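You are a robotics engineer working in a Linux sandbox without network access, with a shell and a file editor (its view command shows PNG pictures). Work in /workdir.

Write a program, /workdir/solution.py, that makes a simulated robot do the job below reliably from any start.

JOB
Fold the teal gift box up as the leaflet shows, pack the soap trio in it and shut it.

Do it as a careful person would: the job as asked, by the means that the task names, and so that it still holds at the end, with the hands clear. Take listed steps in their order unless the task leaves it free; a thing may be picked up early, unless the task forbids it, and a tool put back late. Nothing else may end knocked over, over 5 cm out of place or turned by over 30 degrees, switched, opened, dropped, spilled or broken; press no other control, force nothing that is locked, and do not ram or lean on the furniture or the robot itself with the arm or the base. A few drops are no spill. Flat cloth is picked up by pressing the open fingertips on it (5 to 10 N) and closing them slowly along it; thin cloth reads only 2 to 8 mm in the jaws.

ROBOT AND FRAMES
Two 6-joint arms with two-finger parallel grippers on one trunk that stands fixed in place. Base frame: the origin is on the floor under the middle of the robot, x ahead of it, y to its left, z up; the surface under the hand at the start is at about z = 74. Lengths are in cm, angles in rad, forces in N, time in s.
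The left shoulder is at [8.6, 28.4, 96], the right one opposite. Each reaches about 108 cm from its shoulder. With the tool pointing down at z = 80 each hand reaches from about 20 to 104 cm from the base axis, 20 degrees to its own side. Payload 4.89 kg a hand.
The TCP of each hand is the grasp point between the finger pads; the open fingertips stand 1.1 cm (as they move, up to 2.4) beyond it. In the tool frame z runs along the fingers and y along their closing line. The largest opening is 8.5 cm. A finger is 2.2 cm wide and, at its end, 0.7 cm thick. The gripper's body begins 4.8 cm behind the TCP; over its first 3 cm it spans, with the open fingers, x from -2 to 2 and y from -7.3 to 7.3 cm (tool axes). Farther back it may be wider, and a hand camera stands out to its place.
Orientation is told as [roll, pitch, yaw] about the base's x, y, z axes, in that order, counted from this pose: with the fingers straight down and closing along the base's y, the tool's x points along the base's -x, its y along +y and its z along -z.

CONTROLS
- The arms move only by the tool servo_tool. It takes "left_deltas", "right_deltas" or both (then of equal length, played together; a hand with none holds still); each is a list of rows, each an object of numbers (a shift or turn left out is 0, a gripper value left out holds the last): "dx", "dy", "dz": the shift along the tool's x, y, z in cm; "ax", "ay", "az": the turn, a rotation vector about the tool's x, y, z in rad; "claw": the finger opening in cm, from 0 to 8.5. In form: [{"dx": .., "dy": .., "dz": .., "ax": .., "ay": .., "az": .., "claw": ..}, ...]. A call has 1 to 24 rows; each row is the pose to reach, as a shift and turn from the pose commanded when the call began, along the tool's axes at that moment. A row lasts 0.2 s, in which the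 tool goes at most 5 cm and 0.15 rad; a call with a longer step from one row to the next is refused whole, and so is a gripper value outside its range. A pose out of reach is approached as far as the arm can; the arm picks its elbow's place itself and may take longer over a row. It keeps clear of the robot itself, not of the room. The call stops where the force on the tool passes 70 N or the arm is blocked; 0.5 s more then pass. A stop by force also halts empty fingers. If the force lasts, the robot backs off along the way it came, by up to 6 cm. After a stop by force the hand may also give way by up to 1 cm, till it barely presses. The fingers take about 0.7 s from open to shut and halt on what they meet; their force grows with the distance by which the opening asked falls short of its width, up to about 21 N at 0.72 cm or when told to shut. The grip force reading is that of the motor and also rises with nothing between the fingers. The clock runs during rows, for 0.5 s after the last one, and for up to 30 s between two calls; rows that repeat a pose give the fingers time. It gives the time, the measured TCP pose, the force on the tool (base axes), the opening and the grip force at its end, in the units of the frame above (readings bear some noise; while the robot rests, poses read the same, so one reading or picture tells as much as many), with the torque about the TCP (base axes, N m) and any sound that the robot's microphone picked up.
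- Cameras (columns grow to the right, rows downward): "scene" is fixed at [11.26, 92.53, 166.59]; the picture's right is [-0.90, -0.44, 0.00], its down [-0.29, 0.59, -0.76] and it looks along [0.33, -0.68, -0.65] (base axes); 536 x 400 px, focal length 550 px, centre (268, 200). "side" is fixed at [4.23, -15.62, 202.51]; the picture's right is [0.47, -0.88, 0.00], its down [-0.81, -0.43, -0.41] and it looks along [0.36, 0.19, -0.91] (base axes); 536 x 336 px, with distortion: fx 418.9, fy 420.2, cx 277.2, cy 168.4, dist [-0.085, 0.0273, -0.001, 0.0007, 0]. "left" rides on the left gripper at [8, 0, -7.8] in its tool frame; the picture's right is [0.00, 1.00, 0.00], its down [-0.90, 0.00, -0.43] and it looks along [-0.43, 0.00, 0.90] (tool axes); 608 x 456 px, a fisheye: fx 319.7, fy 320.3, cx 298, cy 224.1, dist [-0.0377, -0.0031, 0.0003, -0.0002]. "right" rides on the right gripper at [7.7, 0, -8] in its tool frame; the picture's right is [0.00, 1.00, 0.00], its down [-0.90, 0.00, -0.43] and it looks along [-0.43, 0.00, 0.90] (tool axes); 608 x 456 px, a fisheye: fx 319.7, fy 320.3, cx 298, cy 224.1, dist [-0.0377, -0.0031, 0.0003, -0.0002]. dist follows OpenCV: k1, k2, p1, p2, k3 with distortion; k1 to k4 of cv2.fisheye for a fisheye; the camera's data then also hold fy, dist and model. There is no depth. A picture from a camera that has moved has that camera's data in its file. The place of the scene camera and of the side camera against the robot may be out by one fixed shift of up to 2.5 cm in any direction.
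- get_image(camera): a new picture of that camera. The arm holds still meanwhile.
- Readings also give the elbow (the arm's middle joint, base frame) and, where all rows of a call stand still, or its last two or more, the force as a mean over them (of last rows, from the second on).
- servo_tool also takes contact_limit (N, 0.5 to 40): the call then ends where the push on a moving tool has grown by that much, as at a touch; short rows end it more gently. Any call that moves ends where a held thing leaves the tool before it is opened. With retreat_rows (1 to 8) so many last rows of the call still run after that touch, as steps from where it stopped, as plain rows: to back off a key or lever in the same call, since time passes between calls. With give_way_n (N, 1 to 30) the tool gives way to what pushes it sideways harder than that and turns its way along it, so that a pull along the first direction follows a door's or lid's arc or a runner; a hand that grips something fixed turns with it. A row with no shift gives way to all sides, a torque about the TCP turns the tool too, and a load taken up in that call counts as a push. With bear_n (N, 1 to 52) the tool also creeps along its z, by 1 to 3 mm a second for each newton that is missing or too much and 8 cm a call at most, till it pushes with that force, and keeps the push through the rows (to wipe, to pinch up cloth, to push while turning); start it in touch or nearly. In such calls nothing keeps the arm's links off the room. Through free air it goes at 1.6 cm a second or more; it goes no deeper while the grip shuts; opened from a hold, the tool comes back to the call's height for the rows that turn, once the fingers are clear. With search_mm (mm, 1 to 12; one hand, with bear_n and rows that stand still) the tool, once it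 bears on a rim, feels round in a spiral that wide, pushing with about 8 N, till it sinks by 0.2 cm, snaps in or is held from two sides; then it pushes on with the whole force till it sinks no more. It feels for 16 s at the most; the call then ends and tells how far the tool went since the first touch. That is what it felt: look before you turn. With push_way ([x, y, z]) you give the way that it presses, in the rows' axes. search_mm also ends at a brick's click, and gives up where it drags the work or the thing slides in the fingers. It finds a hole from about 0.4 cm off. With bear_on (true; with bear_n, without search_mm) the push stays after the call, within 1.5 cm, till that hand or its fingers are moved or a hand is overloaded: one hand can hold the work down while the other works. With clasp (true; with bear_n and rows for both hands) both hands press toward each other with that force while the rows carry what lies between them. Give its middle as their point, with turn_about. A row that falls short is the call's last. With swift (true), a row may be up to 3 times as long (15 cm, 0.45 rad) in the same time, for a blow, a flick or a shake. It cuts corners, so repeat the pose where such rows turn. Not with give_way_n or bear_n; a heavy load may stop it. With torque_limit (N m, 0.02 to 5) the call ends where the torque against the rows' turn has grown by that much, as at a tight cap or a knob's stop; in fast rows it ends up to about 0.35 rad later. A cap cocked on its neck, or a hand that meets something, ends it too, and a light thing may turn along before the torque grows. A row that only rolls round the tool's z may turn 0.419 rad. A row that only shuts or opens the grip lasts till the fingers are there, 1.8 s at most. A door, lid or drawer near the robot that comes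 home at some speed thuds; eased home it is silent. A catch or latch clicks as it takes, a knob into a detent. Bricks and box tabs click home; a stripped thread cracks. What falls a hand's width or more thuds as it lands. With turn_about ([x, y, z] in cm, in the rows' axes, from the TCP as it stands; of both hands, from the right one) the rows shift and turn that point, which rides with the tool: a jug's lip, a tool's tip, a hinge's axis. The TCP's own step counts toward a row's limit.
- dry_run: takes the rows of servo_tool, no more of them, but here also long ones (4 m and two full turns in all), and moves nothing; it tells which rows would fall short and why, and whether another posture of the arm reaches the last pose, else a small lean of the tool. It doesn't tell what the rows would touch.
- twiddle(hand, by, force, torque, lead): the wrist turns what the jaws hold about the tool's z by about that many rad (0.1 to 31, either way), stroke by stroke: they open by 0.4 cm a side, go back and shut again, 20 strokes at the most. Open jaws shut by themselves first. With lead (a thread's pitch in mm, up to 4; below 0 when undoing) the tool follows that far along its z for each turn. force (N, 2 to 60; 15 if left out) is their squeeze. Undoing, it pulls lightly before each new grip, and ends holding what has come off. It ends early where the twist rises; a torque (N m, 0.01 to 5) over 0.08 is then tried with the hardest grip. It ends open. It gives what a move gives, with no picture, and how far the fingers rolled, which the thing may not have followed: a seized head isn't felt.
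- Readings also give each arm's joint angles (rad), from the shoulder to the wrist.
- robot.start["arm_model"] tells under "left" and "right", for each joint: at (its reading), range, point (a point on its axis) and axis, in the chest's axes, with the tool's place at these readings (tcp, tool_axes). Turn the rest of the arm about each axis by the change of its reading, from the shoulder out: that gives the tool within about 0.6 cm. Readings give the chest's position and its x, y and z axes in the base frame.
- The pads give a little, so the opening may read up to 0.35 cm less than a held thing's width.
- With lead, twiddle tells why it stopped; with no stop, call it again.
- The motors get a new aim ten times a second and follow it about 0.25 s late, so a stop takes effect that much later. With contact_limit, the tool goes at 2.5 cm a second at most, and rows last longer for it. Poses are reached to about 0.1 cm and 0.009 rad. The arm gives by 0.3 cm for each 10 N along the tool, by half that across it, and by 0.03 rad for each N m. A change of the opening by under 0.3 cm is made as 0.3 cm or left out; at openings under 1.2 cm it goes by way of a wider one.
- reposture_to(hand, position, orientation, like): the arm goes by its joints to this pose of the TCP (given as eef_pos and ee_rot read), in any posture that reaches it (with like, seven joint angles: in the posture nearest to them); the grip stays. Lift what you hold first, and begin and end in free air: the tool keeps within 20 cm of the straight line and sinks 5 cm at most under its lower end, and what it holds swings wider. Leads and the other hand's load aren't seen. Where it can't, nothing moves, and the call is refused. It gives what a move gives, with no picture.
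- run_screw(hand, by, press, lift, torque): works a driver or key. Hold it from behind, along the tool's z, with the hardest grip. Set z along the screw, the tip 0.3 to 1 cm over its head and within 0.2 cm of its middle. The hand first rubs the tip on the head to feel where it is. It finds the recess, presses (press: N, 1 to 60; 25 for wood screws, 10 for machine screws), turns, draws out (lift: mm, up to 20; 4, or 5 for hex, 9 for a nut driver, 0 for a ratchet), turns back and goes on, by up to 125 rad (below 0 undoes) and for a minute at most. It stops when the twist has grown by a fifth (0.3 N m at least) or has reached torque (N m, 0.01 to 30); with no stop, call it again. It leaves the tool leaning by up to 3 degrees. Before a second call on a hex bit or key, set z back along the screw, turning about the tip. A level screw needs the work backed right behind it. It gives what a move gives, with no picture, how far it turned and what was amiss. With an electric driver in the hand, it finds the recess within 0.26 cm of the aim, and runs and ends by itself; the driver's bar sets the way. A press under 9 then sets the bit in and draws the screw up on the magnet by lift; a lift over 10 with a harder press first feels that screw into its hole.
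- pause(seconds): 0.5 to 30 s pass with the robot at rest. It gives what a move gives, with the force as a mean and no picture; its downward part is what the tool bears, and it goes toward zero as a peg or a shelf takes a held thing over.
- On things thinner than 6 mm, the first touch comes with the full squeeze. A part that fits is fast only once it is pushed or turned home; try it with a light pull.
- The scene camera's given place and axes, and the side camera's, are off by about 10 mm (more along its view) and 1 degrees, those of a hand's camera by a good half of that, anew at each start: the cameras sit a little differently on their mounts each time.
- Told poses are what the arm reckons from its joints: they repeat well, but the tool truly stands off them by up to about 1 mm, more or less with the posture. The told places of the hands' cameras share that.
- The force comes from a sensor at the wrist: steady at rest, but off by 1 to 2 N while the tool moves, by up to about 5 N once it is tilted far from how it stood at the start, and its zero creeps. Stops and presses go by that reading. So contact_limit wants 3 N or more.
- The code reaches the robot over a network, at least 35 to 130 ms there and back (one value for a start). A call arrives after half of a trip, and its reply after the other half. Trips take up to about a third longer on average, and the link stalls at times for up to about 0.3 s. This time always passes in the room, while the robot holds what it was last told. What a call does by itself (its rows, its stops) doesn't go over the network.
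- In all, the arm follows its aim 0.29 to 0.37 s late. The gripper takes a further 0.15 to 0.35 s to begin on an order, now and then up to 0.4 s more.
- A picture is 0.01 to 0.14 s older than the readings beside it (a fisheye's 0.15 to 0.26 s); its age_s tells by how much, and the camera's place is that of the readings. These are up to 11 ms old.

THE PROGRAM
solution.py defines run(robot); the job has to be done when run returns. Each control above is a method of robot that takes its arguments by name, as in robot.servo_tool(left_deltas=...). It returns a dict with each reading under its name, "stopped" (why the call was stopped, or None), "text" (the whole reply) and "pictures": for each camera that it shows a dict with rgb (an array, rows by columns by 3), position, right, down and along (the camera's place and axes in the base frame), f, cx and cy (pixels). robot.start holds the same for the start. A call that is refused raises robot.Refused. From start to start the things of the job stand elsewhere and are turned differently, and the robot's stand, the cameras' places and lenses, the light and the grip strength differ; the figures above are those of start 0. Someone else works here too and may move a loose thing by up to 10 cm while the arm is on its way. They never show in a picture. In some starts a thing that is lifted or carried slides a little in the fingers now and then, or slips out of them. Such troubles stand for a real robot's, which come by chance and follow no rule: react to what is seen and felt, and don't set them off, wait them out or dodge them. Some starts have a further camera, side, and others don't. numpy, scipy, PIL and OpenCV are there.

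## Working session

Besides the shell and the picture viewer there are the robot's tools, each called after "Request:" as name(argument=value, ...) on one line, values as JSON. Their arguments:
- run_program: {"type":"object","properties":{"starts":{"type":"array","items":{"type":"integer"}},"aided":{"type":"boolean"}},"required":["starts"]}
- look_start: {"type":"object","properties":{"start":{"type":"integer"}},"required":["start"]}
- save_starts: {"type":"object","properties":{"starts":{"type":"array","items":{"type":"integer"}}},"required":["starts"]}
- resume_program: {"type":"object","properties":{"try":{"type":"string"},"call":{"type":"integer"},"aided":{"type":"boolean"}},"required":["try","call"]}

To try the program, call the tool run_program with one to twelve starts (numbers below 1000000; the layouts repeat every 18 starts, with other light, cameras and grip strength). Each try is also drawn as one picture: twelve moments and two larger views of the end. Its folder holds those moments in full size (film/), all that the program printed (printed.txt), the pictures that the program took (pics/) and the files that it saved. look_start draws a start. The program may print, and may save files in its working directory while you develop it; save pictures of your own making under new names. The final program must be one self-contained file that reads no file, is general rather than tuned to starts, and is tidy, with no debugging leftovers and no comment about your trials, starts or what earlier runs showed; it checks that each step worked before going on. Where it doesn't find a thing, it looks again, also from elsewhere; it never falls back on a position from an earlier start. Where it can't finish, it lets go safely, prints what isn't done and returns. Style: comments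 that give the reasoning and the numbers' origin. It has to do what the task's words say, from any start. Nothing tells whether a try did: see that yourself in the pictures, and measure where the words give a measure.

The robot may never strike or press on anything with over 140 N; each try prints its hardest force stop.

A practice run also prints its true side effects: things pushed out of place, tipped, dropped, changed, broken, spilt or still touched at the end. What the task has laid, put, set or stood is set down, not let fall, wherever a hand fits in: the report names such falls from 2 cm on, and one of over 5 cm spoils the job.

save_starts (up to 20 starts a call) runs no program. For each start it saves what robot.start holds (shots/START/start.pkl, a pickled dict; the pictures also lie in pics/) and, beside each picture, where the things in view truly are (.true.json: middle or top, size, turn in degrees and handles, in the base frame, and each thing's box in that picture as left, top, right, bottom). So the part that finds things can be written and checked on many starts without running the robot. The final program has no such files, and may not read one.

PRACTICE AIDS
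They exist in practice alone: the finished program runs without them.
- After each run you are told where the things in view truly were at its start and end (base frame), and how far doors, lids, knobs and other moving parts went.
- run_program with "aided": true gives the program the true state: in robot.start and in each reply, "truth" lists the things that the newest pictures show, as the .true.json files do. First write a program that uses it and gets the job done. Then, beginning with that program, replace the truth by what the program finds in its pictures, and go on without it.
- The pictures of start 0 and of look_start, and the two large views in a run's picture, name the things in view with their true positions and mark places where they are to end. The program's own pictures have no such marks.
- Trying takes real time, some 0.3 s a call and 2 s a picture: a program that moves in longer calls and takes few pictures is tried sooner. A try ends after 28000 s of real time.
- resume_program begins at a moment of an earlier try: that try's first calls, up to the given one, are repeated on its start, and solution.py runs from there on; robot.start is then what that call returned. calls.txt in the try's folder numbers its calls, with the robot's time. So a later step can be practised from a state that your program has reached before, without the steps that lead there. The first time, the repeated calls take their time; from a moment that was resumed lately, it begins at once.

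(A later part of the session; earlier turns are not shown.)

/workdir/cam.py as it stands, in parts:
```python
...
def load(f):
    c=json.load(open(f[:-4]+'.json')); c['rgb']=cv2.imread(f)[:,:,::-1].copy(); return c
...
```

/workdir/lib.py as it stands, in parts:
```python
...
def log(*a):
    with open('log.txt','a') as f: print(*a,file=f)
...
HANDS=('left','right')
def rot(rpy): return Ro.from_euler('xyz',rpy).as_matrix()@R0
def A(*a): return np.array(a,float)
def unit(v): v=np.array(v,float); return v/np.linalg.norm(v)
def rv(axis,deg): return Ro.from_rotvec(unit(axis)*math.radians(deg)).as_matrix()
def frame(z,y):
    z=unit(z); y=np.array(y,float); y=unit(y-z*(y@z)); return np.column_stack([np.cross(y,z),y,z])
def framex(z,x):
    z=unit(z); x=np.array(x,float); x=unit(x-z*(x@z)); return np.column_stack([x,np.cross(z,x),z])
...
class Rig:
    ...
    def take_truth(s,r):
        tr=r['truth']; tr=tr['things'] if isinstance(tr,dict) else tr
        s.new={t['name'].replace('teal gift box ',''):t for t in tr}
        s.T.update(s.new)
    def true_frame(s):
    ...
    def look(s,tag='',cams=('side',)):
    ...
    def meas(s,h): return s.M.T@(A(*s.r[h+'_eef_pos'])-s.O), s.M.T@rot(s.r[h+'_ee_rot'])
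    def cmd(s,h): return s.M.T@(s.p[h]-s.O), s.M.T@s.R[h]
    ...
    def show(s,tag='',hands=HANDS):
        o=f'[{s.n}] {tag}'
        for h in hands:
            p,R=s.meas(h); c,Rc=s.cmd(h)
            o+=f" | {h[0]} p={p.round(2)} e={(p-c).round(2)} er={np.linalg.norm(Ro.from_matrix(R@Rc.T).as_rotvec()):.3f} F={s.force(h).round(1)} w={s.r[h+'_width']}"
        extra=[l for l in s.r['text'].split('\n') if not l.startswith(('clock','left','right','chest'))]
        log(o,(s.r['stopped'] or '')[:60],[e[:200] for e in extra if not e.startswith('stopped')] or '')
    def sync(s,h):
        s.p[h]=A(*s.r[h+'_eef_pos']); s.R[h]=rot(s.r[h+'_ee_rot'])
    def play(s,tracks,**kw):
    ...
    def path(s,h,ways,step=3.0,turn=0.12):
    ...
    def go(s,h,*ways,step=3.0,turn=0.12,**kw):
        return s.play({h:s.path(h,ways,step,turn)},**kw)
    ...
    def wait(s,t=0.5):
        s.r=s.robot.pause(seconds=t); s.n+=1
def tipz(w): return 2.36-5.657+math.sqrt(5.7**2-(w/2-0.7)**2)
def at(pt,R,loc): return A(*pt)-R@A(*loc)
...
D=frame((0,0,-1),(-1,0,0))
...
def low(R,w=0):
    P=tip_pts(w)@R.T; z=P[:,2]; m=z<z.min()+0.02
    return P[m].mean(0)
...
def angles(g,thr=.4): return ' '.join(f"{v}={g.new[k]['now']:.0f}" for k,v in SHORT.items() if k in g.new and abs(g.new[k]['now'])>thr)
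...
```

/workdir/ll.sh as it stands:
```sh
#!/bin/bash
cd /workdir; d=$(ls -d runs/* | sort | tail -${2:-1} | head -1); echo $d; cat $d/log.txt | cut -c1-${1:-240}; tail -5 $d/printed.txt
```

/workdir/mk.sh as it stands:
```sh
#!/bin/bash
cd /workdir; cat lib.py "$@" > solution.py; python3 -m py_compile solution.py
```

```bash
cd /workdir && python3 -c "import matplotlib; print(matplotlib.__version__)"; python3 -c "
import pickle,json
for s in (1,6,7,8,13):
    d=pickle.load(open(f'shots/{s}/start.pkl','rb')); print(s,d['chest position'],d['left_joint angles'],d['right_joint angles'],[ d['arm_model'][h]['point'][0] for h in ('left','right')])
"
cat > geo.py <<'E'
# offline clearance model: arms as capsules, gripper as boxes, blank as point cloud
import pickle, numpy as np, cv2
from lib import *
AM=pickle.load(open('/workdir/shots/0/start.pkl','rb'))['arm_model']
CH=A(0,0,96); J=[0,1,3,4,5,6]
def fk(h,q):
    m=AM[h]; R=np.eye(3); t=np.zeros(3); P=[];X=[]
    for j,a in zip(J,q):
        p=A(*m['point'][j]); ax=unit(m['axis'][j]); P.append(R@p+t+CH); X.append(R@ax)
        Q=Ro.from_rotvec(ax*(a-m['at'][j])).as_matrix(); t=t+R@(p-Q@p); R=R@Q
    return R@A(*m['tcp'])+t+CH, R@np.array(m['tool_axes']).T, P, X
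def ik(h,p,R,q=None):
    q=np.array([AM[h]['at'][j] for j in J]) if q is None else q.copy()
    p0,Ra,_,_=fk(h,q); dv=Ro.from_matrix(R@Ra.T).as_rotvec()
    for f in list(np.linspace(0.05,1,20))+[1]*8:
        pt=p0+(p-p0)*f; Rt=Ro.from_rotvec(dv*f).as_matrix()@Ra
        c,Rc,P,X=fk(h,q); e=np.r_[pt-c,30*Ro.from_matrix(Rt@Rc.T).as_rotvec()]
        Jm=np.array([np.r_[np.cross(x,c-o),30*x] for o,x in zip(P,X)]).T
        q+=np.linalg.solve(Jm.T@Jm+.01*np.eye(6),Jm.T@e)
    lim=min(min(a-AM[h]['range'][j][0],AM[h]['range'][j][1]-a) for j,a in zip(J,q))
    return q,np.linalg.norm(e),lim
def caps(h,q):
    c,R,P,X=fk(h,q); n=unit(P[1]-P[0]); z=R[:,2]
    off=(P[2]-P[1])@n; el=P[2]-n*off; w1=P[3]; fa=w1+n*((P[2]-w1)@n)
    w1c=w1+n*((P[5]-w1)@n); d=unit(P[5]-w1c)
    return [(P[0]-16*Z,P[0]+2*Z,6),(P[0],P[1]+1*n,6),(P[1],el,5.5),(el+1*n,P[2],6),(P[2],fa,4.3),(fa-1.5*n,w1c,4),(w1c-2*d,P[5],4),(P[5]-2*z,c-13*z,4)]
def boxes(w):
    t=tipz(w); B=[]; ym=6.5+1.3*w/8.5
    for s in (-1,1):
        f=lambda x,y0,y1,z0,z1:B.append((A(0,s*(y0+y1)/2,(z0+z1)/2),A(x,(y1-y0)/2,(z1-z0)/2)))
        f(1.1,w/2,w/2+.8,t-.5,t); f(1.1,w/2,w/2+1.3,t-4.2,t-.5)
        for k in range(5):
            z1=t-4.2-k*(t+3.3)/5; z0=z1-(t+3.3)/5
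            f(1.5 if k<3 else 2,w/2*(1-k/5),w/2+2.7+(ym-w/2-2.7)*(k+.7)/5,z0,z1)
        f(2,0,ym,-9.3,-7.5)
    B+=[(A(0,0,-7),A(2,3,2.2)),(A(0,0,-11.7),A(3.6,3.6,2.5)),(A(8.4,0,-10.2),A(1.9,2.1,2.25)),(A(5,0,-12.5),A(2,1.5,1)),(A(-4.5,0,-10),A(1.5,2.5,2.2))]
    return B
def sdf(w,p,R,P,skip=0):
    Q=(P-p)@R; d=np.full(len(P),99.)
    for i,(c,hs) in enumerate(boxes(w)):
        if skip and i<16 and i%8<2: continue
        q=np.abs(Q-c)-hs; d=np.minimum(d,np.linalg.norm(np.maximum(q,0),axis=1)+np.minimum(q.max(1),0))
    return d
def gpts(w,p,R):
    g=np.array([(a,b,c) for a in (-1,0,1) for b in (-1,0,1) for c in (-1,0,1)])
    return np.concatenate([c+g*hs for c,hs in boxes(w)])@R.T+p
def cpts(C): return np.concatenate([np.column_stack([np.linspace(a,b,12),np.full(12,r)]) for a,b,r in C])
def mir(P,s): return [(s*u,v) for u,v in P]
def panels(a):
    g=lambda k:a.get(k,0); out={}
    def child(T,pt,ax,deg):
        R,t=T; p=A(pt[0],pt[1],.14); Q=rv(ax,deg); return R@Q, t+R@(p-Q@p)
    def put(k,T,poly): out[k]=np.array([(u,v,.14) for u,v in poly])@T[0].T+T[1]
    I=(np.eye(3),np.zeros(3)); put('floor',I,[(-9.32,-5.63),(9.32,-5.63),(9.32,5.65),(-9.32,5.65)])
    for k,sv in (('F',-1),('B',1)):
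        T=child(I,(0,5.64*sv),U*sv,g(k)); put(k,T,[(-8.99,5.64*sv),(8.99,5.64*sv),(8.99,10.94*sv),(-8.99,10.94*sv)])
        for n,s in (('L',-1),('R',1)):
            E=child(T,(8.99*s,0),-V*s,g(n+k+'e')); put(n+k+'e',E,[(s*u,sv*v) for u,v in ((8.99,5.85),(13.97,5.85),(13.97,9.05),(11.8,10.45),(8.99,10.65))])
    L=child(T,(0,10.95),U,g('lid')); put('lid',L,[(-8.19,10.95),(8.19,10.95),(8.19,21.92),(-8.19,21.92)])
    put('tuck',child(L,(0,21.92),U,g('tuck')),[(-7.9,21.92),(7.9,21.92),(7.9,25),(6.4,26.55),(-6.4,26.55),(-7.9,25)])
    for n,s in (('L',-1),('R',1)):
        put(n+'w',child(L,(8.19*s,0),-V*s,g(n+'w')),mir([(8.19,11.3),(11,13),(12.5,15),(12.9,19.5),(8.19,21.3)],s))
        T=I
        for k,u0,u1,hv in (('o',9.32,14.62,5.8),('t',14.62,15.31,5.6),('i',15.31,20.35,5.3)):
            T=child(T,(u0*s,0),-V*s,g(n+k)); put(n+k,T,mir([(u0,-hv),(u1,-hv),(u1,hv),(u0,hv)],s))
    return out
def ppts(P):
    c=P.mean(0); E=np.concatenate([np.linspace(a,b,max(2,int(np.linalg.norm(a-b)/.5))) for a,b in zip(P,np.roll(P,-1,0))])
    return np.concatenate([c+(E-c)*f for f in (1,.8,.6,.4,.2)])
M0=rv(Z,-90)
def check(tag,L=None,Rr=None,ang={},O=(38,12,74),leaf=31,thr=1.5,out=None):
    O=A(*O); G={};s=tag+':'; PN=panels(ang)
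    for h,x in (('left',L),('right',Rr)):
        if x is None: continue
        p,R,w=x; p=A(*p); q,e,lim=ik(h,O+M0@p,M0@R); C=[(M0.T@(a-O),M0.T@(b-O),r) for a,b,r in caps(h,q)]
        G[h]=(p,R,w,C,gpts(w,p,R)); s+=f" {h[0]}[q={q.round(1)}"+(f' UNREACH {e:.1f}' if e>.1 else '')+(f' lim {lim:.2f}' if lim<.3 else '')
        for k,P in PN.items():
            Q=ppts(P); d=sdf(w,p,R,Q,1).min()-.14
            if d<thr: s+=f' {k}:{d:.1f}'
            d=sdf(w,p,R,Q).min()-.14
            if d<.3: s+=f' ({k}:{d:.1f})'
        S=cpts(C[4:]); Pn=np.r_[np.column_stack([G[h][4],np.zeros(len(G[h][4]))]),S]
        d=(Pn[:,2]-Pn[:,3])[27*16:].min()
        if d<3: s+=f' table:{d:.1f}'
        dl=np.maximum((leaf+Pn[:,2]*.36-Pn[:,1])*.94,Pn[:,2]-26.5)-Pn[:,3]
        if dl.min()<3: s+=f' leaf:{dl.min():.1f}'
        X=Pn[:,1]+O[0]-Pn[:,3]; db=np.maximum(X-15,Pn[:,2]-Pn[:,3]-7)
        if db.min()<4: s+=f' beam:{db.min():.1f}'
        S0=cpts(C[:3]); d=(np.linalg.norm(Pn[:,None,:3]-S0[None,:,:3],axis=2)-Pn[:,None,3]-S0[None,:,3])[np.r_[:len(G[h][4]),-24:0]].min()
        if d<5: s+=f' self:{d:.1f}'
        s+=']'
    if len(G)==2:
        a,b=G['left'],G['right']; Sa,Sb=cpts(a[3]),cpts(b[3])
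        gg=min(sdf(a[2],a[0],a[1],b[4]).min(),sdf(b[2],b[0],b[1],a[4]).min())
        aa=(np.linalg.norm(Sa[:,None,:3]-Sb[None,:,:3],axis=2)-Sa[:,None,3]-Sb[None,:,3]).min()
        ga=min((sdf(a[2],a[0],a[1],Sb[:,:3])-Sb[:,3]).min(),(sdf(b[2],b[0],b[1],Sa[:,:3])-Sa[:,3]).min())
        s+=f' grip-grip {gg:.1f} grip-arm {ga:.1f} arm-arm {aa:.1f}'
    print(s)
E
cat > t.py <<'E'
from geo import *
H=frame(unit((0,-.5,-.87)),-U)
check('017',((0,4,1),H,8.5),((3,-12.7,2.4),D,0),O=(41.5,13.5,74))
def tilt(R,**k):
    for a,d in k.items(): R=rv({'u':U,'v':V,'z':Z}[a],d)@R
    return R
for t in (0,20,35,50):
  H=tilt(D,v=-t)
  for uh in (0,-3):
    L=(A(uh,0,.3)-low(H,0),H,0)
    check(f'front t{t} u{uh}',L,((3,-12,2.4),D,0))
    check(f'front90 t{t} u{uh}',L,((3,-7,6.4),D,0),{'F':90})
E
python3 t.py
```

```text
1 [-0.02, 0.02, 95.99] [-0.487, 0.01, 0.0, 1.862, 1.874, 1.571, -0.489] [0.483, 0.358, 0.0, 1.384, 1.74, 1.571, 0.483] [[6.0, 42.0, 0.0], [6.0, -42.0, 0.0]]
6 [-0.01, -0.01, 96.01] [-0.164, 0.284, 0.0, 1.511, 1.794, 1.573, -0.162] [0.258, 0.103, 0.0, 1.63, 1.733, 1.571, 0.258] [[6.0, 42.0, 0.0], [6.0, -42.0, 0.0]]
7 [0.01, -0.02, 95.98] [-0.321, -0.213, 0.0, 1.925, 1.712, 1.571, -0.323] [0.426, 0.312, 0.0, 1.531, 1.845, 1.569, 0.426] [[6.0, 42.0, 0.0], [6.0, -42.0, 0.0]]
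8 [0.01, -0.0, 96.0] [-0.124, 0.016, 0.0, 1.791, 1.806, 1.571, -0.126] [0.089, 0.227, 0.0, 1.62, 1.847, 1.571, 0.091] [[6.0, 42.0, 0.0], [6.0, -42.0, 0.0]]
13 [0.02, -0.0, 96.0] [-0.326, -0.15, 0.0, 2.075, 1.923, 1.573, -0.328] [0.4, 0.255, 0.0, 1.466, 1.721, 1.569, 0.4] [[6.0, 42.0, 0.0], [6.0, -42.0, 0.0]]
017: l[q=[0.3 0.6 1.9 2.  1.4 0.2] (floor:-0.3)] r[q=[0.9 0.6 2.  2.5 1.6 0.9] beam:3.5] grip-grip 5.7 grip-arm 8.0 arm-arm 13.8
front t0 u0: l[q=[0.4 0.3 2.3 2.7 1.6 0.4] (floor:0.0)] r[q=[0.9 0.5 2.  2.5 1.6 0.9] (F:-0.2) beam:3.3] grip-grip -1.5 grip-arm -2.1 arm-arm 1.6
front90 t0 u0: l[q=[0.4 0.3 2.3 2.7 1.6 0.4] (floor:0.0)] r[q=[0.9 0.5 1.9 2.4 1.6 0.9] (F:0.1)] grip-grip -2.3 grip-arm -3.1 arm-arm -2.3
front t0 u-3: l[q=[0.4 0.3 2.4 2.7 1.6 0.4] (floor:0.0)] r[q=[0.9 0.5 2.  2.5 1.6 0.9] (F:-0.2) beam:3.3] grip-grip -0.3 grip-arm 0.3 arm-arm 3.2
front90 t0 u-3: l[q=[0.4 0.3 2.4 2.7 1.6 0.4] (floor:0.0)] r[q=[0.9 0.5 1.9 2.4 1.6 0.9] (F:0.1)] grip-grip -1.3 grip-arm -0.5 arm-arm 0.2
front t20 u0: l[q=[0.2 0.3 2.5 2.9 1.2 0.2] (floor:-0.1)] r[q=[0.9 0.5 2.  2.5 1.6 0.9] (F:-0.2) beam:3.3] grip-grip -0.3 grip-arm 1.7 arm-arm 3.6
front90 t20 u0: l[q=[0.2 0.3 2.5 2.9 1.2 0.2] (floor:-0.1)] r[q=[0.9 0.5 1.9 2.4 1.6 0.9] (F:0.1)] grip-grip -1.3 grip-arm 0.2 arm-arm 1.7
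front t20 u-3: l[q=[0.1 0.3 2.5 2.9 1.2 0.2] (floor:0.2)] r[q=[0.9 0.5 2.  2.5 1.6 0.9] (F:-0.2) beam:3.3] grip-grip 0.7 grip-arm 4.5 arm-arm 5.7
front90 t20 u-3: l[q=[0.1 0.3 2.5 2.9 1.2 0.2] (floor:0.2)] r[q=[0.9 0.5 1.9 2.4 1.6 0.9] (F:0.1)] grip-grip 1.2 grip-arm 2.2 arm-arm 4.2
front t35 u0: l[q=[0.1 0.4 2.6 3.  1.  0.1] lim 0.28 (floor:-0.1)] r[q=[0.9 0.5 2.  2.5 1.6 0.9] (F:-0.2) beam:3.3] grip-grip 0.3 grip-arm 4.8 arm-arm 5.2
front90 t35 u0: l[q=[0.1 0.4 2.6 3.  1.  0.1] lim 0.28 (floor:-0.1)] r[q=[0.9 0.5 1.9 2.4 1.6 0.9] (F:0.1)] grip-grip 1.5 grip-arm 2.2 arm-arm 4.5
front t35 u-3: l[q=[-0.   0.4  2.6  3.   1.  -0. ] lim 0.25 (floor:0.0)] r[q=[0.9 0.5 2.  2.5 1.6 0.9] (F:-0.2) beam:3.3] grip-grip 3.3 grip-arm 7.3 arm-arm 7.4
front90 t35 u-3: l[q=[-0.   0.4  2.6  3.   1.  -0. ] lim 0.25 (floor:0.0)] r[q=[0.9 0.5 1.9 2.4 1.6 0.9] (F:0.1)] grip-grip 3.0 grip-arm 4.8 arm-arm 6.9
front t50 u0: l[q=[-0.1  0.6  2.6  3.1  0.7 -0.1] lim 0.24 floor:0.7 (floor:-0.1) Lo:1.3] r[q=[0.9 0.5 2.  2.5 1.6 0.9] (F:-0.2) beam:3.3] grip-grip 1.9 grip-arm 5.4 arm-arm 5.6
front90 t50 u0: l[q=[-0.1  0.6  2.6  3.1  0.7 -0.1] lim 0.24 floor:0.7 (floor:-0.1) F:0.8 LFe:1.3 Lo:1.3] r[q=[0.9 0.5 1.9 2.4 1.6 0.9] (F:0.1)] grip-grip 3.0 grip-arm 3.4 arm-arm 5.8
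front t50 u-3: l[q=[-0.2  0.5  2.6  3.   0.7 -0.3] lim 0.22 floor:0.8 (floor:0.1) Lo:1.0] r[q=[0.9 0.5 2.  2.5 1.6 0.9] (F:-0.2) beam:3.3] grip-grip 4.8 grip-arm 8.0 arm-arm 8.0
front90 t50 u-3: l[q=[-0.2  0.5  2.6  3.   0.7 -0.3] lim 0.22 floor:0.8 (floor:0.1) LFe:1.0 Lo:1.0] r[q=[0.9 0.5 1.9 2.4 1.6 0.9] (F:0.1)] grip-grip 3.5 grip-arm 6.0 arm-arm 7.9Traceback (most recent call last):
  File "<string>", line 1, in <module>
    import matplotlib; print(matplotlib.__version__)
    ^^^^^^^^^^^^^^^^^
ModuleNotFoundError: No module named 'matplotlib'
```

```bash
cd /workdir && cat >> lib.py <<'E'

# ---------------- second generation helpers
def tilt(R,**k):
    for a,d in k.items(): R=rv({'u':U,'v':V,'z':Z}[a[0]],d)@R
    return R
def cs(a): return math.cos(math.radians(a)),math.sin(math.radians(a))
def side_of(h): return 1 if h=='right' else -1
def other(h): return 'left' if h=='right' else 'right'
def fl(v): return [float(x) for x in v]
def _sync(s,h):
    R=rot(s.r[h+'_ee_rot']); F=R.T@(A(*s.r[h+'_contact_force'])-s.bias[h])
    s.p[h]=A(*s.r[h+'_eef_pos'])-R@(F*A(.015,.015,.03))
Rig.bias={'left':np.zeros(3),'right':np.zeros(3)}
Rig.sync=_sync
def tare(g,h):
    g.bias[h]=A(*g.r[h+'_contact_force']); g.p[h]=A(*g.r[h+'_eef_pos']); g.R[h]=rot(g.r[h+'_ee_rot'])
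def net(g,h): return g.M.T@(A(*g.r[h+'_contact_force'])-g.bias[h])
def bear(g,h,ways,n,way,**kw):
    R=g.cmd(h)[1]; b=-(g.M.T@g.bias[h])@way
    return g.go(h,*ways,bear_n=float(np.clip(n+b,1,52)),push_way=fl(R.T@way),bear_on=True,**kw)
def press(g,h,uv,R,n=30,w=0,z=.28):
    p=A(uv[0],uv[1],z)-low(R,w)
    g.go(h,(p+.6*Z,R,w),(p+.6*Z,R,w),step=2); tare(g,h)
    g.go(h,(p+.05*Z,R),step=.3)
    bear(g,h,[(p+.05*Z,R)]*4,n,-Z)
def rise(g,h,d=3.,way=None):
    p,R=g.cmd(h); g.go(h,(p+d*(Z if way is None else way),R),step=2); tare(g,h)
def home(g,*hs):
    P={h:[((side_of(h)*22,0,20),D)] for h in hs}
    g.play({h:g.path(h,P[h],4,.14) for h in hs})
    for h in hs: tare(g,h)
def scoop2(g,h,edge,inw,N,L,angs,flip=1,w=0,dbg=None):
    R=framex(-Z,-inw*flip); e=(-1.1*flip,0,tipz(w)); E=A(edge[0],edge[1],0)
    g.go(h,(at(E-inw*.8+6*Z,R,e),R,w),(at(E-inw*.8+.6*Z,R,e),R,w),(at(E-inw*.8+.6*Z,R,e),R,w)); tare(g,h)
    g.go(h,(at(E-inw*.8-.5*Z,R,e),R),step=.1,contact_limit=3)
    p=g.meas(h)[0]; log('scoop z',(p[2]-tipz(w)).round(2),net(g,h).round(1))
    z=p[2]; p=at(E-inw*.1,R,e); p[2]=z
    g.go(h,(p,R),step=.4)
    bear(g,h,[(p,R)]*4,N,inw); p=g.meas(h)[0]; log(' edge at',((p+R@e-E)@inw).round(2),'z',(p[2]-tipz(w)).round(2),net(g,h).round(1))
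    a0=0
    for a in angs:
        c0,s0=cs(a0); c1,s1=cs(a); cm,sm=cs((a+a0)/2)
        bear(g,h,[(g.cmd(h)[0]+L*(inw*(c0-c1)+Z*(s1-s0)),R)],N if a0<20 else N*.6,inw*cm-Z*sm,step=.2)
        F=-net(g,h); q=g.meas(h)[0]-p
        if dbg: g.take_truth(g.robot.get_image(camera=dbg)); g.n+=1
        log('  a %d adv %.2f dz %.2f C %.1f T %.1f'%(a,q@inw,q[2],F@(inw*c1-Z*s1),F@(inw*s1+Z*c1)),angles(g) if dbg else '')
        a0=a
    return R,e,p+R@e
def setframe(g,O,yaw): g.O=A(*O); g.M=rv(Z,yaw)
def park(g,xy):
    t=g.T['soap trio']; c=A(*t['centre'][:2],74); y=(t['yaw']+180)%180-180
    setframe(g,c,y); h='right'
    g.go(h,((0,0,14),D@rv(Z,90),8.5),step=4,turn=.14)
def drag(g,O,yaw,n=8):
    P={h:A(side_of(h)*12,0,.28+tipz(0)) for h in HANDS}
    g.play({h:g.path(h,[(P[h]+10*Z,D,0),(P[h]+.6*Z,D,0),(P[h]+.6*Z,D,0)],4,.14) for h in HANDS})
    for h in HANDS: tare(g,h)
    g.play({h:[(P[h],D,0)]*4 for h in HANDS},bear_n=n); g.show('drag0')
    y0=math.degrees(math.atan2(g.M[1,0],g.M[0,0])); d=g.M.T@(A(*O)-g.O); k=int(max(abs(yaw-y0)/2.5,np.linalg.norm(d)/.8,2))
    P={h:g.cmd(h)[0] for h in HANDS}
    g.play({h:[(rv(Z,(yaw-y0)*f)@P[h]+d*f,rv(Z,(yaw-y0)*f)@D,0) for f in np.arange(1,k+1)/k] for h in HANDS},bear_n=n); g.show('drag1')
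    g.play({h:g.path(h,[(g.cmd(h)[0]+8*Z,)]) for h in HANDS})
    for h in HANDS: tare(g,h)
    setframe(g,O,yaw)
DS=tilt(D,z=90)   # camera to the right, fingers closing along v
def grab_soap(g):
    t=g.T['soap trio']; O,M=g.O,g.M; y=(t['yaw']+180)%180-180
    setframe(g,(*t['centre'][:2],74),y); h='right'
    g.go(h,((0,0,14),DS,8.5),((0,0,2.7),DS),step=4,turn=.14)
    g.go(h,((0,0,2.7),DS,0)); g.show('soap',[h]); g.go(h,((0,0,4),DS),step=1)
    g.O,g.M=O,M
E
cat > e1.py <<'E'
def run(robot):
    g=Rig(robot); g.look(cams=('side','left','right')); g.true_frame()
    for x in (26,22,19,16,13):
        d=g.R['right'].T@(A(x,0,76.4)-g.p['right'])
        try: log(x,robot.dry_run(right_deltas=[dict(dx=d[0],dy=d[1],dz=d[2])])['text'][:300])
        except Exception as e: log(x,e)
        g.n+=1
    grab_soap(g); O,M=g.O,g.M
    setframe(g,(52,-31,74),-90); h='right'
    g.go(h,((0,0,4),DS),step=3); g.go(h,((0,0,2.7),DS),step=.5); g.go(h,((0,0,2.7),DS,8.5)); g.go(h,((0,0,15),DS))
    g.O,g.M=O,M
    drag(g,(40.5,0,74),-90); home(g,'left','right')
    g.look('dragged',('side','left','right')); g.true_frame()
    H=tilt(D,z=-90,v=-40)
    g.go('left',((-2,-2,8),H,5)); press(g,'left',(-1,-1),H,35,5); g.show('hold',['left'])
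    g.go('right',((16,22,14),D,0),((0,26,10),D,0))
    R,e,E=scoop2(g,'right',(0,26.55),-V,13,4.6,(12,26,45),dbg='side')
    g.show('end')
E
./mk.sh e1.py; cat > t.py <<'E'
from geo import *
H=tilt(D,z=-90,v=-40); print(H.round(2))
L=(A(-1,-1,.3)-low(H,5),H,5)
for O in ((40.5,0,74),(32,0,74)):
  check('tuck',L,((0,28.4,2.4),D,0),O=O)
  for th in (60,90,110,125):
    c,s=cs(th); R=tilt(DS,u=max(0,th-110))
    check('lift%d'%th,L,(A(0,5.65+16.3*c,16.3*s)-R[:,2]*3,R,0.3),{'B':th,'tuck':90-th+max(0,th-110)},O=O)
for yaw,O in ((-15,(43,21,74)),(-133,(40,11,74)),(-50,(37,15,74))):
    Q=rv(Z,yaw+90); check('drag%d'%yaw,(Q@A(-12,0,2.6),Q@D,0),(Q@A(12,0,2.6),Q@D,0),O=O)
E
python3 t.py
```

```text
[[-0.77 -0.    0.64]
 [-0.    1.    0.  ]
 [-0.64 -0.   -0.77]]
tuck: l[q=[ 0.3  0.6  2.4  3.2  0.9 -1.2] (floor:0.0) table:2.1] r[q=[0.4 0.9 1.3 2.2 1.6 0.4] leaf:0.3] grip-grip 12.2 grip-arm 16.6 arm-arm 20.2
lift60: l[q=[ 0.3  0.6  2.4  3.2  0.9 -1.2] (floor:0.0) table:2.1] r[q=[ 0.5  0.4  1.6  2.1  1.6 -1.1] tuck:0.0 (tuck:-0.0)] grip-grip 8.9 grip-arm 11.4 arm-arm 16.3
lift90: l[q=[ 0.3  0.6  2.4  3.2  0.9 -1.2] (floor:0.0) B:-0.1 (B:-0.1) lid:-0.8 (lid:-0.8) Lw:-0.7 (Lw:-0.7) table:2.1] r[q=[ 0.6  0.3  1.8  2.1  1.6 -1. ] tuck:0.0 (tuck:0.0)] grip-grip 4.7 grip-arm 7.3 arm-arm 14.0
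lift110: l[q=[ 0.3  0.6  2.4  3.2  0.9 -1.2] (floor:0.0) B:-0.7 (B:-0.7) lid:-1.8 (lid:-1.8) tuck:-0.4 (tuck:-0.4) Lw:-1.8 (Lw:-1.8) table:2.1] r[q=[ 0.6  0.2  1.9  2.1  1.6 -0.9] tuck:0.0 (tuck:0.0)] grip-grip 2.9 grip-arm 5.4 arm-arm 12.2
lift125: l[q=[ 0.3  0.6  2.4  3.2  0.9 -1.2] (floor:0.0) B:-0.6 (B:-0.6) lid:-2.2 (lid:-2.2) tuck:-1.0 (tuck:-1.0) Lw:-2.6 (Lw:-2.6) table:2.1] r[q=[ 0.8  0.2  2.1  2.5  1.8 -0.8] tuck:-0.0 (tuck:-0.0)] grip-grip 1.6 grip-arm 5.1 arm-arm 9.6
tuck: l[q=[ 0.4  0.6  2.6  3.5  0.9 -1.1] lim 0.30 (floor:0.0) table:2.1] r[q=[0.5 0.7 1.6 2.3 1.6 0.5] leaf:0.3] grip-grip 12.2 grip-arm 16.6 arm-arm 20.6
lift60: l[q=[ 0.4  0.6  2.6  3.5  0.9 -1.1] lim 0.30 (floor:0.0) table:2.1] r[q=[ 0.6  0.3  1.8  2.1  1.6 -1. ] tuck:0.0 (tuck:-0.0)] grip-grip 8.9 grip-arm 11.4 arm-arm 16.3
lift90: l[q=[ 0.4  0.6  2.6  3.5  0.9 -1.1] lim 0.30 (floor:0.0) B:-0.1 (B:-0.1) lid:-0.8 (lid:-0.8) Lw:-0.7 (Lw:-0.7) table:2.1] r[q=[ 0.7  0.2  1.9  2.1  1.6 -0.9] tuck:0.0 (tuck:0.0)] grip-grip 4.7 grip-arm 7.3 arm-arm 14.0
lift110: l[q=[ 0.4  0.6  2.6  3.5  0.9 -1.1] lim 0.30 (floor:0.0) B:-0.7 (B:-0.7) lid:-1.8 (lid:-1.8) tuck:-0.4 (tuck:-0.4) Lw:-1.8 (Lw:-1.8) table:2.1] r[q=[ 0.7  0.1  2.   2.2  1.6 -0.8] tuck:0.0 (tuck:0.0)] grip-grip 2.9 grip-arm 5.4 arm-arm 12.2
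lift125: l[q=[ 0.4  0.6  2.6  3.5  0.9 -1.1] lim 0.30 (floor:0.0) B:-0.6 (B:-0.6) lid:-2.2 (lid:-2.2) tuck:-1.0 (tuck:-1.0) Lw:-2.6 (Lw:-2.6) table:2.1] r[q=[ 0.9  0.1  2.2  2.5  1.8 -0.7] tuck:-0.0 (tuck:-0.0)] grip-grip 1.6 grip-arm 5.1 arm-arm 10.4
drag-15: l[q=[0.2 0.1 2.7 2.8 1.6 1.5] lim 0.17 (F:-0.0)] r[q=[ 0.7  0.9  1.3  2.2  1.6 -0.6] (B:-0.0) (lid:-0.0)] grip-grip 11.0 grip-arm 13.7 arm-arm 13.5
drag-133: l[q=[ 0.2  0.4  2.2  2.6  1.6 -0.6] (B:-0.0) (LBe:-0.0)] r[q=[0.8 0.5 2.1 2.6 1.6 1.5] (F:-0.0) (RFe:-0.0)] grip-grip 11.0 grip-arm 13.8 arm-arm 13.8
drag-50: l[q=[0.2 0.1 2.7 2.8 1.6 0.9] lim 0.13 (F:-0.0) (LFe:-0.0) self:4.4] r[q=[ 0.7  0.6  1.8  2.4  1.6 -0. ] (B:-0.0) (RBe:-0.0)] grip-grip 11.0 grip-arm 13.9 arm-arm 16.0
```

```bash
cd /workdir && cat > t.py <<'E'
from geo import *
for H,uv in ((tilt(D,v=-35,u=15),(-1,-2)),(tilt(D,v=-45,u=20),(-2,-3))):
 L=(A(*uv,.3)-low(H,0),H,0)
 for O in ((40.5,0,74),(32,0,74)):
  for th in (110,125):
    c,s=cs(th); R=tilt(DS,u=max(0,th-110))
    check('lift%d'%th,L,(A(0,5.65+16.3*c,16.3*s)-R[:,2]*3,R,0.3),{'B':th,'tuck':90-th+max(0,th-110)},O=O)
E
python3 t.py
python3 - <<'E'
s=open('/workdir/e1.py').read()
s=s.replace("H=tilt(D,z=-90,v=-40)","H=tilt(D,v=-40,u=15)").replace("g.go('left',((-2,-2,8),H,5)); press(g,'left',(-1,-1),H,35,5)","g.go('left',((-2,-2,8),H,0)); press(g,'left',(-1,-3),H,35,0)").replace("(12,26,45),dbg","(12,26,45),flip=-1,dbg").replace("(40.5,0,74)","(39.5,0,74)")
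open('/workdir/e1.py','w').write(s)
E
./mk.sh e1.py
```

```text
lift110: l[q=[0.4 0.6 2.5 3.6 1.1 0.4] (floor:-0.0) lid:-1.1 (lid:-1.1) tuck:0.4 Lw:-1.1 (Lw:-1.1)] r[q=[ 0.6  0.2  1.9  2.1  1.6 -0.9] tuck:0.0 (tuck:0.0)] grip-grip 2.6 grip-arm 5.5 arm-arm 12.1
lift125: l[q=[0.4 0.6 2.5 3.6 1.1 0.4] (floor:-0.0) lid:-2.6 (lid:-2.6) tuck:-1.9 (tuck:-1.9) Lw:-2.6 (Lw:-2.6)] r[q=[ 0.8  0.2  2.1  2.5  1.8 -0.8] tuck:-0.0 (tuck:-0.0)] grip-grip 0.9 grip-arm 4.4 arm-arm 9.7
lift110: l[q=[0.5 0.7 2.6 3.8 1.2 0.5] lim 0.25 (floor:-0.0) lid:-1.1 (lid:-1.1) tuck:0.4 Lw:-1.1 (Lw:-1.1) beam:2.9] r[q=[ 0.7  0.1  2.   2.2  1.6 -0.8] tuck:0.0 (tuck:0.0)] grip-grip 2.6 grip-arm 5.5 arm-arm 12.1
lift125: l[q=[0.5 0.7 2.6 3.8 1.2 0.5] lim 0.25 (floor:-0.0) lid:-2.6 (lid:-2.6) tuck:-1.9 (tuck:-1.9) Lw:-2.6 (Lw:-2.6) beam:2.9] r[q=[ 0.9  0.1  2.2  2.5  1.8 -0.7] tuck:-0.0 (tuck:-0.0)] grip-grip 0.9 grip-arm 4.4 arm-arm 9.7
lift110: l[q=[0.3 0.8 2.5 3.9 0.9 0.4] floor:0.9 (floor:0.0) lid:0.8 Lw:0.8 Lo:1.4 table:2.9 beam:2.2] r[q=[ 0.6  0.2  1.9  2.1  1.6 -0.9] tuck:0.0 (tuck:0.0)] grip-grip 5.1 grip-arm 8.4 arm-arm 15.6
lift125: l[q=[0.3 0.8 2.5 3.9 0.9 0.4] floor:0.9 (floor:0.0) lid:-1.0 (lid:-1.0) tuck:-0.2 (tuck:-0.2) Lw:-1.3 (Lw:-1.3) Lo:1.4 table:2.9 beam:2.2] r[q=[ 0.8  0.2  2.1  2.5  1.8 -0.8] tuck:-0.0 (tuck:-0.0)] grip-grip 2.3 grip-arm 6.7 arm-arm 12.8
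lift110: l[q=[0.4 0.9 2.7 4.2 1.  0.5] lim 0.20 floor:0.9 (floor:0.0) lid:0.8 Lw:0.8 Lo:1.4 table:2.9 beam:1.3] r[q=[ 0.7  0.1  2.   2.2  1.6 -0.8] tuck:0.0 (tuck:0.0)] grip-grip 5.1 grip-arm 8.4 arm-arm 10.2
lift125: l[q=[0.4 0.9 2.7 4.2 1.  0.5] lim 0.20 floor:0.9 (floor:0.0) lid:-1.0 (lid:-1.0) tuck:-0.2 (tuck:-0.2) Lw:-1.3 (Lw:-1.3) Lo:1.4 table:2.9 beam:1.3] r[q=[ 0.9  0.1  2.2  2.5  1.8 -0.7] tuck:-0.0 (tuck:-0.0)] grip-grip 2.3 grip-arm 6.7 arm-arm 12.0
```

Request:
run_program(starts=[1], aided=true)

```text
start 1: the program ran to its end; ended at 53 s after 39 calls; force stops 0; side effects: soap box is still touched; soap box flap is still touched; picture: runs/018_start1/film.png
truly, at the start (base frame, cm): teal gift box middle [39.3, 22.1, 74.1], turned -88.0 degrees; soap trio middle [49.3, -8.7, 75.4], turned -147.0 degrees; teal gift box inside top [39.7, 22.1, 74.3], turned -88.0 degrees; teal gift box right lid wing middle [56.1, 12.5, 74.1], turned to 0.0 degrees (shut 90.0, open 0.0); teal gift box right back ear middle [47.8, 10.9, 74.1], turned to 0.0 degrees (shut 90.0, open 0.0); leaflet middle [81.5, 4.7, 87.3], turned -91.0 degrees; teal gift box left lid wing middle [55.5, 32.7, 74.1], turned to 0.0 degrees (shut 90.0, open 0.0); teal gift box left back ear middle [47.1, 33.8, 74.1], turned to 0.0 degrees (shut 90.0, open 0.0); teal gift box left inner wall middle [38.8, 40.0, 74.1], turned to 0.0 degrees (shut 90.0, open 0.0); teal gift box right inner wall middle [39.8, 4.2, 74.1], turned to 0.0 degrees (shut 90.0, open 0.0); teal gift box right wall top middle [39.7, 7.2, 74.1], turned to 0.0 degrees (shut 90.0, open 0.0); teal gift box left wall top middle [38.8, 37.1, 74.1], turned to 0.0 degrees (shut 90.0, open 0.0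); teal gift box right outer wall middle [39.6, 10.1, 74.1], turned to -0.0 degrees (shut 90.0, open 0.0); teal gift box left outer wall middle [38.9, 34.1, 74.1], turned to -0.0 degrees (shut 90.0, open 0.0); teal gift box lid middle [55.7, 22.6, 74.1], turned to -0.0 degrees (shut 90.0, open 0.0); teal gift box back wall middle [47.6, 22.4, 74.1], turned to -0.0 degrees (shut 90.0, open 0.0)
truly, at the end (base frame, cm): teal gift box middle [39.9, 3.8, 74.1], turned -88.0 degrees; soap trio middle [52.1, -31.1, 75.4], turned -90.0 degrees; teal gift box inside top [40.3, 3.8, 74.3], turned -88.0 degrees; teal gift box tuck flap middle [63.7, 4.4, 77.6], turned to 2.6 degrees (shut 90.0, open 0.0); teal gift box front wall middle [31.6, 3.5, 74.2], turned to 0.0 degrees (shut 90.0, open 0.0); teal gift box left outer wall middle [39.6, 15.8, 74.2], turned to 0.0 degrees (shut 90.0, open 0.0); teal gift box left front ear middle [31.4, 15.0, 74.2], turned to 0.1 degrees (shut 90.0, open 0.0); teal gift box back wall middle [48.2, 4.0, 74.3], turned to 3.7 degrees (shut 90.0, open 0.0); teal gift box lid middle [56.2, 4.2, 75.7], turned to 9.3 degrees (shut 90.0, open 0.0); teal gift box left wall top middle [39.5, 18.7, 74.2], turned to 0.4 degrees (shut 90.0, open 0.0); leaflet middle [81.5, 4.7, 87.3], turned -91.0 degrees; teal gift box left back ear middle [47.7, 15.4, 74.3], turned to 0.1 degrees (shut 90.0, open 0.0); teal gift box right outer wall middle [40.2, -8.2, 74.2], turned to 0.0 degrees (shut 90.0, open 0.0); teal gift box right front ear middle [32.0, -7.9, 74.2], turned to 0.0 degrees (shut 90.0, open 0.0); teal gift box right lid wing middle [56.6, -5.9, 75.8], turned to 0.0 degrees (shut 90.0, open 0.0); teal gift box left lid wing middle [56.0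, 14.3, 75.8], turned to 0.0 degrees (shut 90.0, open 0.0)
truly, parts that move: teal gift box right lid wing turns from 90 (shut) to 0 (open) degrees: 0 at the start, 0 to 0 on the way, 0 at the end; teal gift box right back ear turns from 90 (shut) to 0 (open) degrees: 0 at the start, 0 to 0 on the way, 0 at the end; teal gift box left lid wing turns from 90 (shut) to 0 (open) degrees: 0 at the start, 0 to 0 on the way, 0 at the end; teal gift box left back ear turns from 90 (shut) to 0 (open) degrees: 0 at the start, 0 to 0.1 on the way, 0.1 at the end; teal gift box left inner wall turns from 90 (shut) to 0 (open) degrees: 0 at the start, 0 to 0 on the way, -0 at the end; teal gift box right inner wall turns from 90 (shut) to 0 (open) degrees: 0 at the start, 0 to 0.2 on the way, 0.2 at the end; teal gift box right wall top turns from 90 (shut) to 0 (open) degrees: 0 at the start, -0.2 to 0.2 on the way, -0.2 at the end; teal gift box left wall top turns from 90 (shut) to 0 (open) degrees: 0 at the start, 0 to 0.4 on the way, 0.4 at the end
```

```bash
cd /workdir && ./ll.sh 330
```

```text
runs/018_start1
[3] LOOK : ([39.3, 22.1, 74.1], -88.0, 0) B=-0 LBe=0 RBe=0 Lo=-0 Lt=0 Li=0 Ro=-0 Rt=0 Ri=0 lid=-0 Lw=0 Rw=0
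26 every row is in reach
22 every row is in reach
19 every row is in reach
16 right hand would fall short: row 1 (row 1: the arm would meet the robot's body; short by 1.8 cm and 0.0 rad; no clear posture reaches the last pose from here)
13 right hand would fall short: row 1 (row 1: the arm would meet the robot's body; short by 5.4 cm and 0.0 rad; no clear posture reaches the last pose from here)
[10] soap | r p=[ 0.01 -0.03  2.67] e=[ 0.01 -0.03 -0.03] er=0.001 F=[ 0.8 -0.5  2.5] w=5.4  
[17] drag0 | l p=[-12.04   0.07   2.69] e=[ 0.   -0.01  0.22] er=0.002 F=[ 0.6 -1.   7.3] w=0.0 | r p=[11.99 -0.01  2.68] e=[ 0.02 -0.03  0.26] er=0.005 F=[ 1.6 -1.9  8.5] w=0.0  
[19] drag1 | l p=[10.    0.01  2.68] e=[-0.06 -0.01  0.25] er=0.008 F=[-3.5 -1.1  8.6] w=0.0 | r p=[34.06 -0.83  2.67] e=[-0.06 -0.    0.23] er=0.005 F=[-4.  -0.3  7.8] w=0.0  
[24] LOOK dragged: ([39.9, 3.8, 74.2], -88.0, 0) F=0 B=0 LFe=0 RFe=0 LBe=0 RBe=0 Lo=0 Lt=0 Li=-0 Ro=0 Rt=-0 Ri=0 Lw=0
[28] hold | l p=[-2.22 -2.51  2.45] e=[-0.22 -0.1   0.79] er=0.014 F=[ 0.6 -1.9 36.7] w=0.0  
scoop z 0.05 [ 0.2 -0.1  0.2]
 edge at 0.05 z 0.26 [ 0.  12.2 -0.5]
  a 12 adv 0.03 dz 0.96 C 13.6 T 3.0 B=1 lid=3
  a 26 adv 0.19 dz 2.12 C 14.8 T 6.3 B=2 lid=6 tuck=1
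  a 45 adv 0.48 dz 3.86 C 10.5 T 8.3 B=4 lid=9 tuck=3
[39] end | l p=[-2.23 -2.54  2.45] e=[-0.23 -0.13  0.79] er=0.013 F=[ 0.5 -2.8 37.7] w=0.0 | r p=[ 0.09 27.12  6.48] e=[0.02 0.2  0.04] er=0.017 F=[ 1.2 13.2  1.9] w=0.0  
```

```bash
cd /workdir && cat >> lib.py <<'E'
def resume(robot,cams=('side',)):
    g=Rig(robot)
    for h in HANDS: g.sync(h)
    g.look('resume',cams); g.true_frame(); return g
def peek(g,tag,h=None,cam='side'):
    g.take_truth(g.robot.get_image(camera=cam)); g.n+=1
    log(f'[{g.n}]',tag,(g.meas(h)[0].round(2),net(g,h).round(1)) if h else '',angles(g))
E
cat > e1.py <<'E'
def run(robot):
    g=resume(robot); h='right'; e=(1.1,0,2.36)
    p,R=g.cmd(h)
    bear(g,h,[(p,R)]*3,6,-V); peek(g,'N6',h)
    for a,t in ((18,8),(26,16)):
        c,s=cs(a); R=tilt(D,u=-t)
        bear(g,h,[(at((0,5.65+20.85*c,20.85*s-.1),R,e),R)],5,-(V*c+Z*s),step=.4); peek(g,'a%d'%a,h)
    for a,t,k in ((34,25,1.2),(45,30,2),(60,40,2.5),(75,35,2),(90,25,1.5),(105,15,1.5)):
        c,s=cs(a); R=tilt(D,u=-t)
        g.go(h,(at((0,5.65+20.8*c,20.8*s),R,(1.1,0,2.36-k)),R),step=.8); peek(g,'a%d'%a,h)
    g.go(h,(at((0,12,24),R,e),R),(at((0,24,24),R,e),R),step=1.5); peek(g,'released',h)
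E
./mk.sh e1.py
```

```text
(no output)
```

Request:
resume_program(try="018_start1", call=39, aided=true)

```text
start 1: the program ran to its end; ended at 76 s after 21 calls; force stops 0; side effects: soap box is still touched; picture: runs/019_start1/film.png
truly, at the start (base frame, cm): teal gift box middle [39.3, 22.1, 74.1], turned -88.0 degrees; soap trio middle [49.3, -8.7, 75.4], turned -147.0 degrees; teal gift box inside top [39.7, 22.1, 74.3], turned -88.0 degrees; teal gift box right lid wing middle [56.1, 12.5, 74.1], turned to 0.0 degrees (shut 90.0, open 0.0); teal gift box right back ear middle [47.8, 10.9, 74.1], turned to 0.0 degrees (shut 90.0, open 0.0); leaflet middle [81.5, 4.7, 87.3], turned -91.0 degrees; teal gift box left lid wing middle [55.5, 32.7, 74.1], turned to 0.0 degrees (shut 90.0, open 0.0); teal gift box left back ear middle [47.1, 33.8, 74.1], turned to 0.0 degrees (shut 90.0, open 0.0); teal gift box left inner wall middle [38.8, 40.0, 74.1], turned to 0.0 degrees (shut 90.0, open 0.0); teal gift box right inner wall middle [39.8, 4.2, 74.1], turned to 0.0 degrees (shut 90.0, open 0.0); teal gift box right wall top middle [39.7, 7.2, 74.1], turned to 0.0 degrees (shut 90.0, open 0.0); teal gift box left wall top middle [38.8, 37.1, 74.1], turned to 0.0 degrees (shut 90.0, open 0.0); teal gift box right outer wall middle [39.6, 10.1, 74.1], turned to -0.0 degrees (shut 90.0, open 0.0); teal gift box left outer wall middle [38.9, 34.1, 74.1], turned to -0.0 degrees (shut 90.0, open 0.0); teal gift box lid middle [55.7, 22.6, 74.1], turned to -0.0 degrees (shut 90.0, open 0.0); teal gift box back wall middle [47.6, 22.4, 74.1], turned to -0.0 degrees (shut 90.0, open 0.0)
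truly, at the end (base frame, cm): teal gift box middle [39.9, 3.8, 74.1], turned -88.0 degrees; soap trio middle [52.1, -31.1, 75.4], turned -90.0 degrees; teal gift box inside top [40.3, 3.8, 74.3], turned -88.0 degrees; teal gift box front wall middle [31.6, 3.6, 74.2], turned to 0.0 degrees (shut 90.0, open 0.0); teal gift box left outer wall middle [39.6, 15.8, 74.2], turned to 0.0 degrees (shut 90.0, open 0.0); teal gift box left front ear middle [31.4, 15.0, 74.2], turned to 0.1 degrees (shut 90.0, open 0.0); teal gift box back wall middle [48.2, 4.0, 74.1], turned to -0.0 degrees (shut 90.0, open 0.0); teal gift box left wall top middle [39.5, 18.8, 74.2], turned to 0.4 degrees (shut 90.0, open 0.0); teal gift box left back ear middle [47.7, 15.5, 74.2], turned to 0.1 degrees (shut 90.0, open 0.0); teal gift box right outer wall middle [40.2, -8.2, 74.2], turned to 0.0 degrees (shut 90.0, open 0.0); teal gift box right front ear middle [32.0, -7.9, 74.2], turned to 0.0 degrees (shut 90.0, open 0.0); teal gift box left inner wall middle [39.4, 21.7, 74.2], turned to -0.0 degrees (shut 90.0, open 0.0); teal gift box right back ear middle [48.4, -7.5, 74.2], turned to 0.0 degrees (shut 90.0, open 0.0); teal gift box right wall top middle [40.3, -11.2, 74.2], turned to -0.2 degrees (shut 90.0, open 0.0); teal gift box lid middle [55.6, 4.2, 76.9], turned to 30.4 degrees (shut 90.0, open 0.0); teal gift box tuck flap middle [62.2, 4.4, 80.9], turned to 1.0 degrees (shut 90.0, open 0.0)
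truly, parts that move: teal gift box right lid wing turns from 90 (shut) to 0 (open) degrees: 0 at the start, 0 to 0 on the way, 0 at the end; teal gift box right back ear turns from 90 (shut) to 0 (open) degrees: 0 at the start, 0 to 0 on the way, 0 at the end; teal gift box left lid wing turns from 90 (shut) to 0 (open) degrees: 0 at the start, 0 to 0 on the way, 0 at the end; teal gift box left back ear turns from 90 (shut) to 0 (open) degrees: 0 at the start, 0 to 0.1 on the way, 0.1 at the end; teal gift box left inner wall turns from 90 (shut) to 0 (open) degrees: 0 at the start, 0 to 0 on the way, -0 at the end; teal gift box right inner wall turns from 90 (shut) to 0 (open) degrees: 0 at the start, 0 to 0.2 on the way, 0.2 at the end; teal gift box right wall top turns from 90 (shut) to 0 (open) degrees: 0 at the start, -0.2 to 0.2 on the way, -0.2 at the end; teal gift box left wall top turns from 90 (shut) to 0 (open) degrees: 0 at the start, 0 to 0.4 on the way, 0.4 at the end
```

```bash
cd /workdir && ./ll.sh 330
```

```text
runs/019_start1
[1] LOOK resume: ([39.9, 3.8, 74.1], -88.0, 0) F=0 B=4 LFe=0 RFe=0 LBe=0 Lo=0 Lt=0 Ro=0 lid=9 Lw=0 Rw=0 tuck=3
[3] N6 (array([ 0.1 , 27.22,  6.47]), array([0.1, 6.8, 0.7])) B=4 lid=9 tuck=3
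[5] a18 (array([ 0.03, 27.03,  8.46]), array([2.5, 5.2, 0.8])) B=9 lid=10 tuck=3
[7] a26 (array([-0.01, 26.13, 11.02]), array([0.9, 4. , 0.4])) B=13 lid=15 tuck=5
[9] a34 (array([ 0.  , 24.55, 12.44]), array([0.5, 6.7, 2.9])) B=2 lid=38 tuck=6
[11] a45 (array([-0.  , 21.63, 14.72]), array([0.4, 4. , 3.3])) lid=55 tuck=6
[13] a60 (array([ 0.01, 16.82, 17.29]), array([0.1, 1.3, 0. ])) B=8 lid=68 tuck=5
[15] a75 (array([-0.03, 12.18, 19.9 ]), array([ 0.6, -0. , -0.6])) lid=30 tuck=1
[17] a90 (array([ 0.03,  7.05, 21.36]), array([ 0.5,  0.2, -0.7])) lid=30
[19] a105 (array([ 0.  ,  1.6 , 20.96]), array([ 0.1, -0.4, -0.4])) lid=30
[21] released (array([-0.04, 25.73, 25.94]), array([ 0.7, -0.2, -0.5])) lid=30 tuck=1
```

```bash
cd /workdir && cat > e1.py <<'E'
def run(robot):
    g=resume(robot); h='right'
    g.go(h,((0,19,16),D,0),((0,19,9),D,0)); tare(g,h)
    for z in (6.5,5.5,4.5,3.5,2.8):
        g.go(h,((0,19,z),D),((0,19,z),D),step=.5); peek(g,'down',h)
    g.go(h,((0,19,12),D)); peek(g,'released',h)
    g.go(h,((0,19,2.8),D),step=1); g.wait(15); peek(g,'down',h)
    g.go(h,((0,19,12),D)); peek(g,'released after 15s',h)
    g.wait(30); peek(g,'30s later',h)
E
./mk.sh e1.py
```

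```text
(no output)
```

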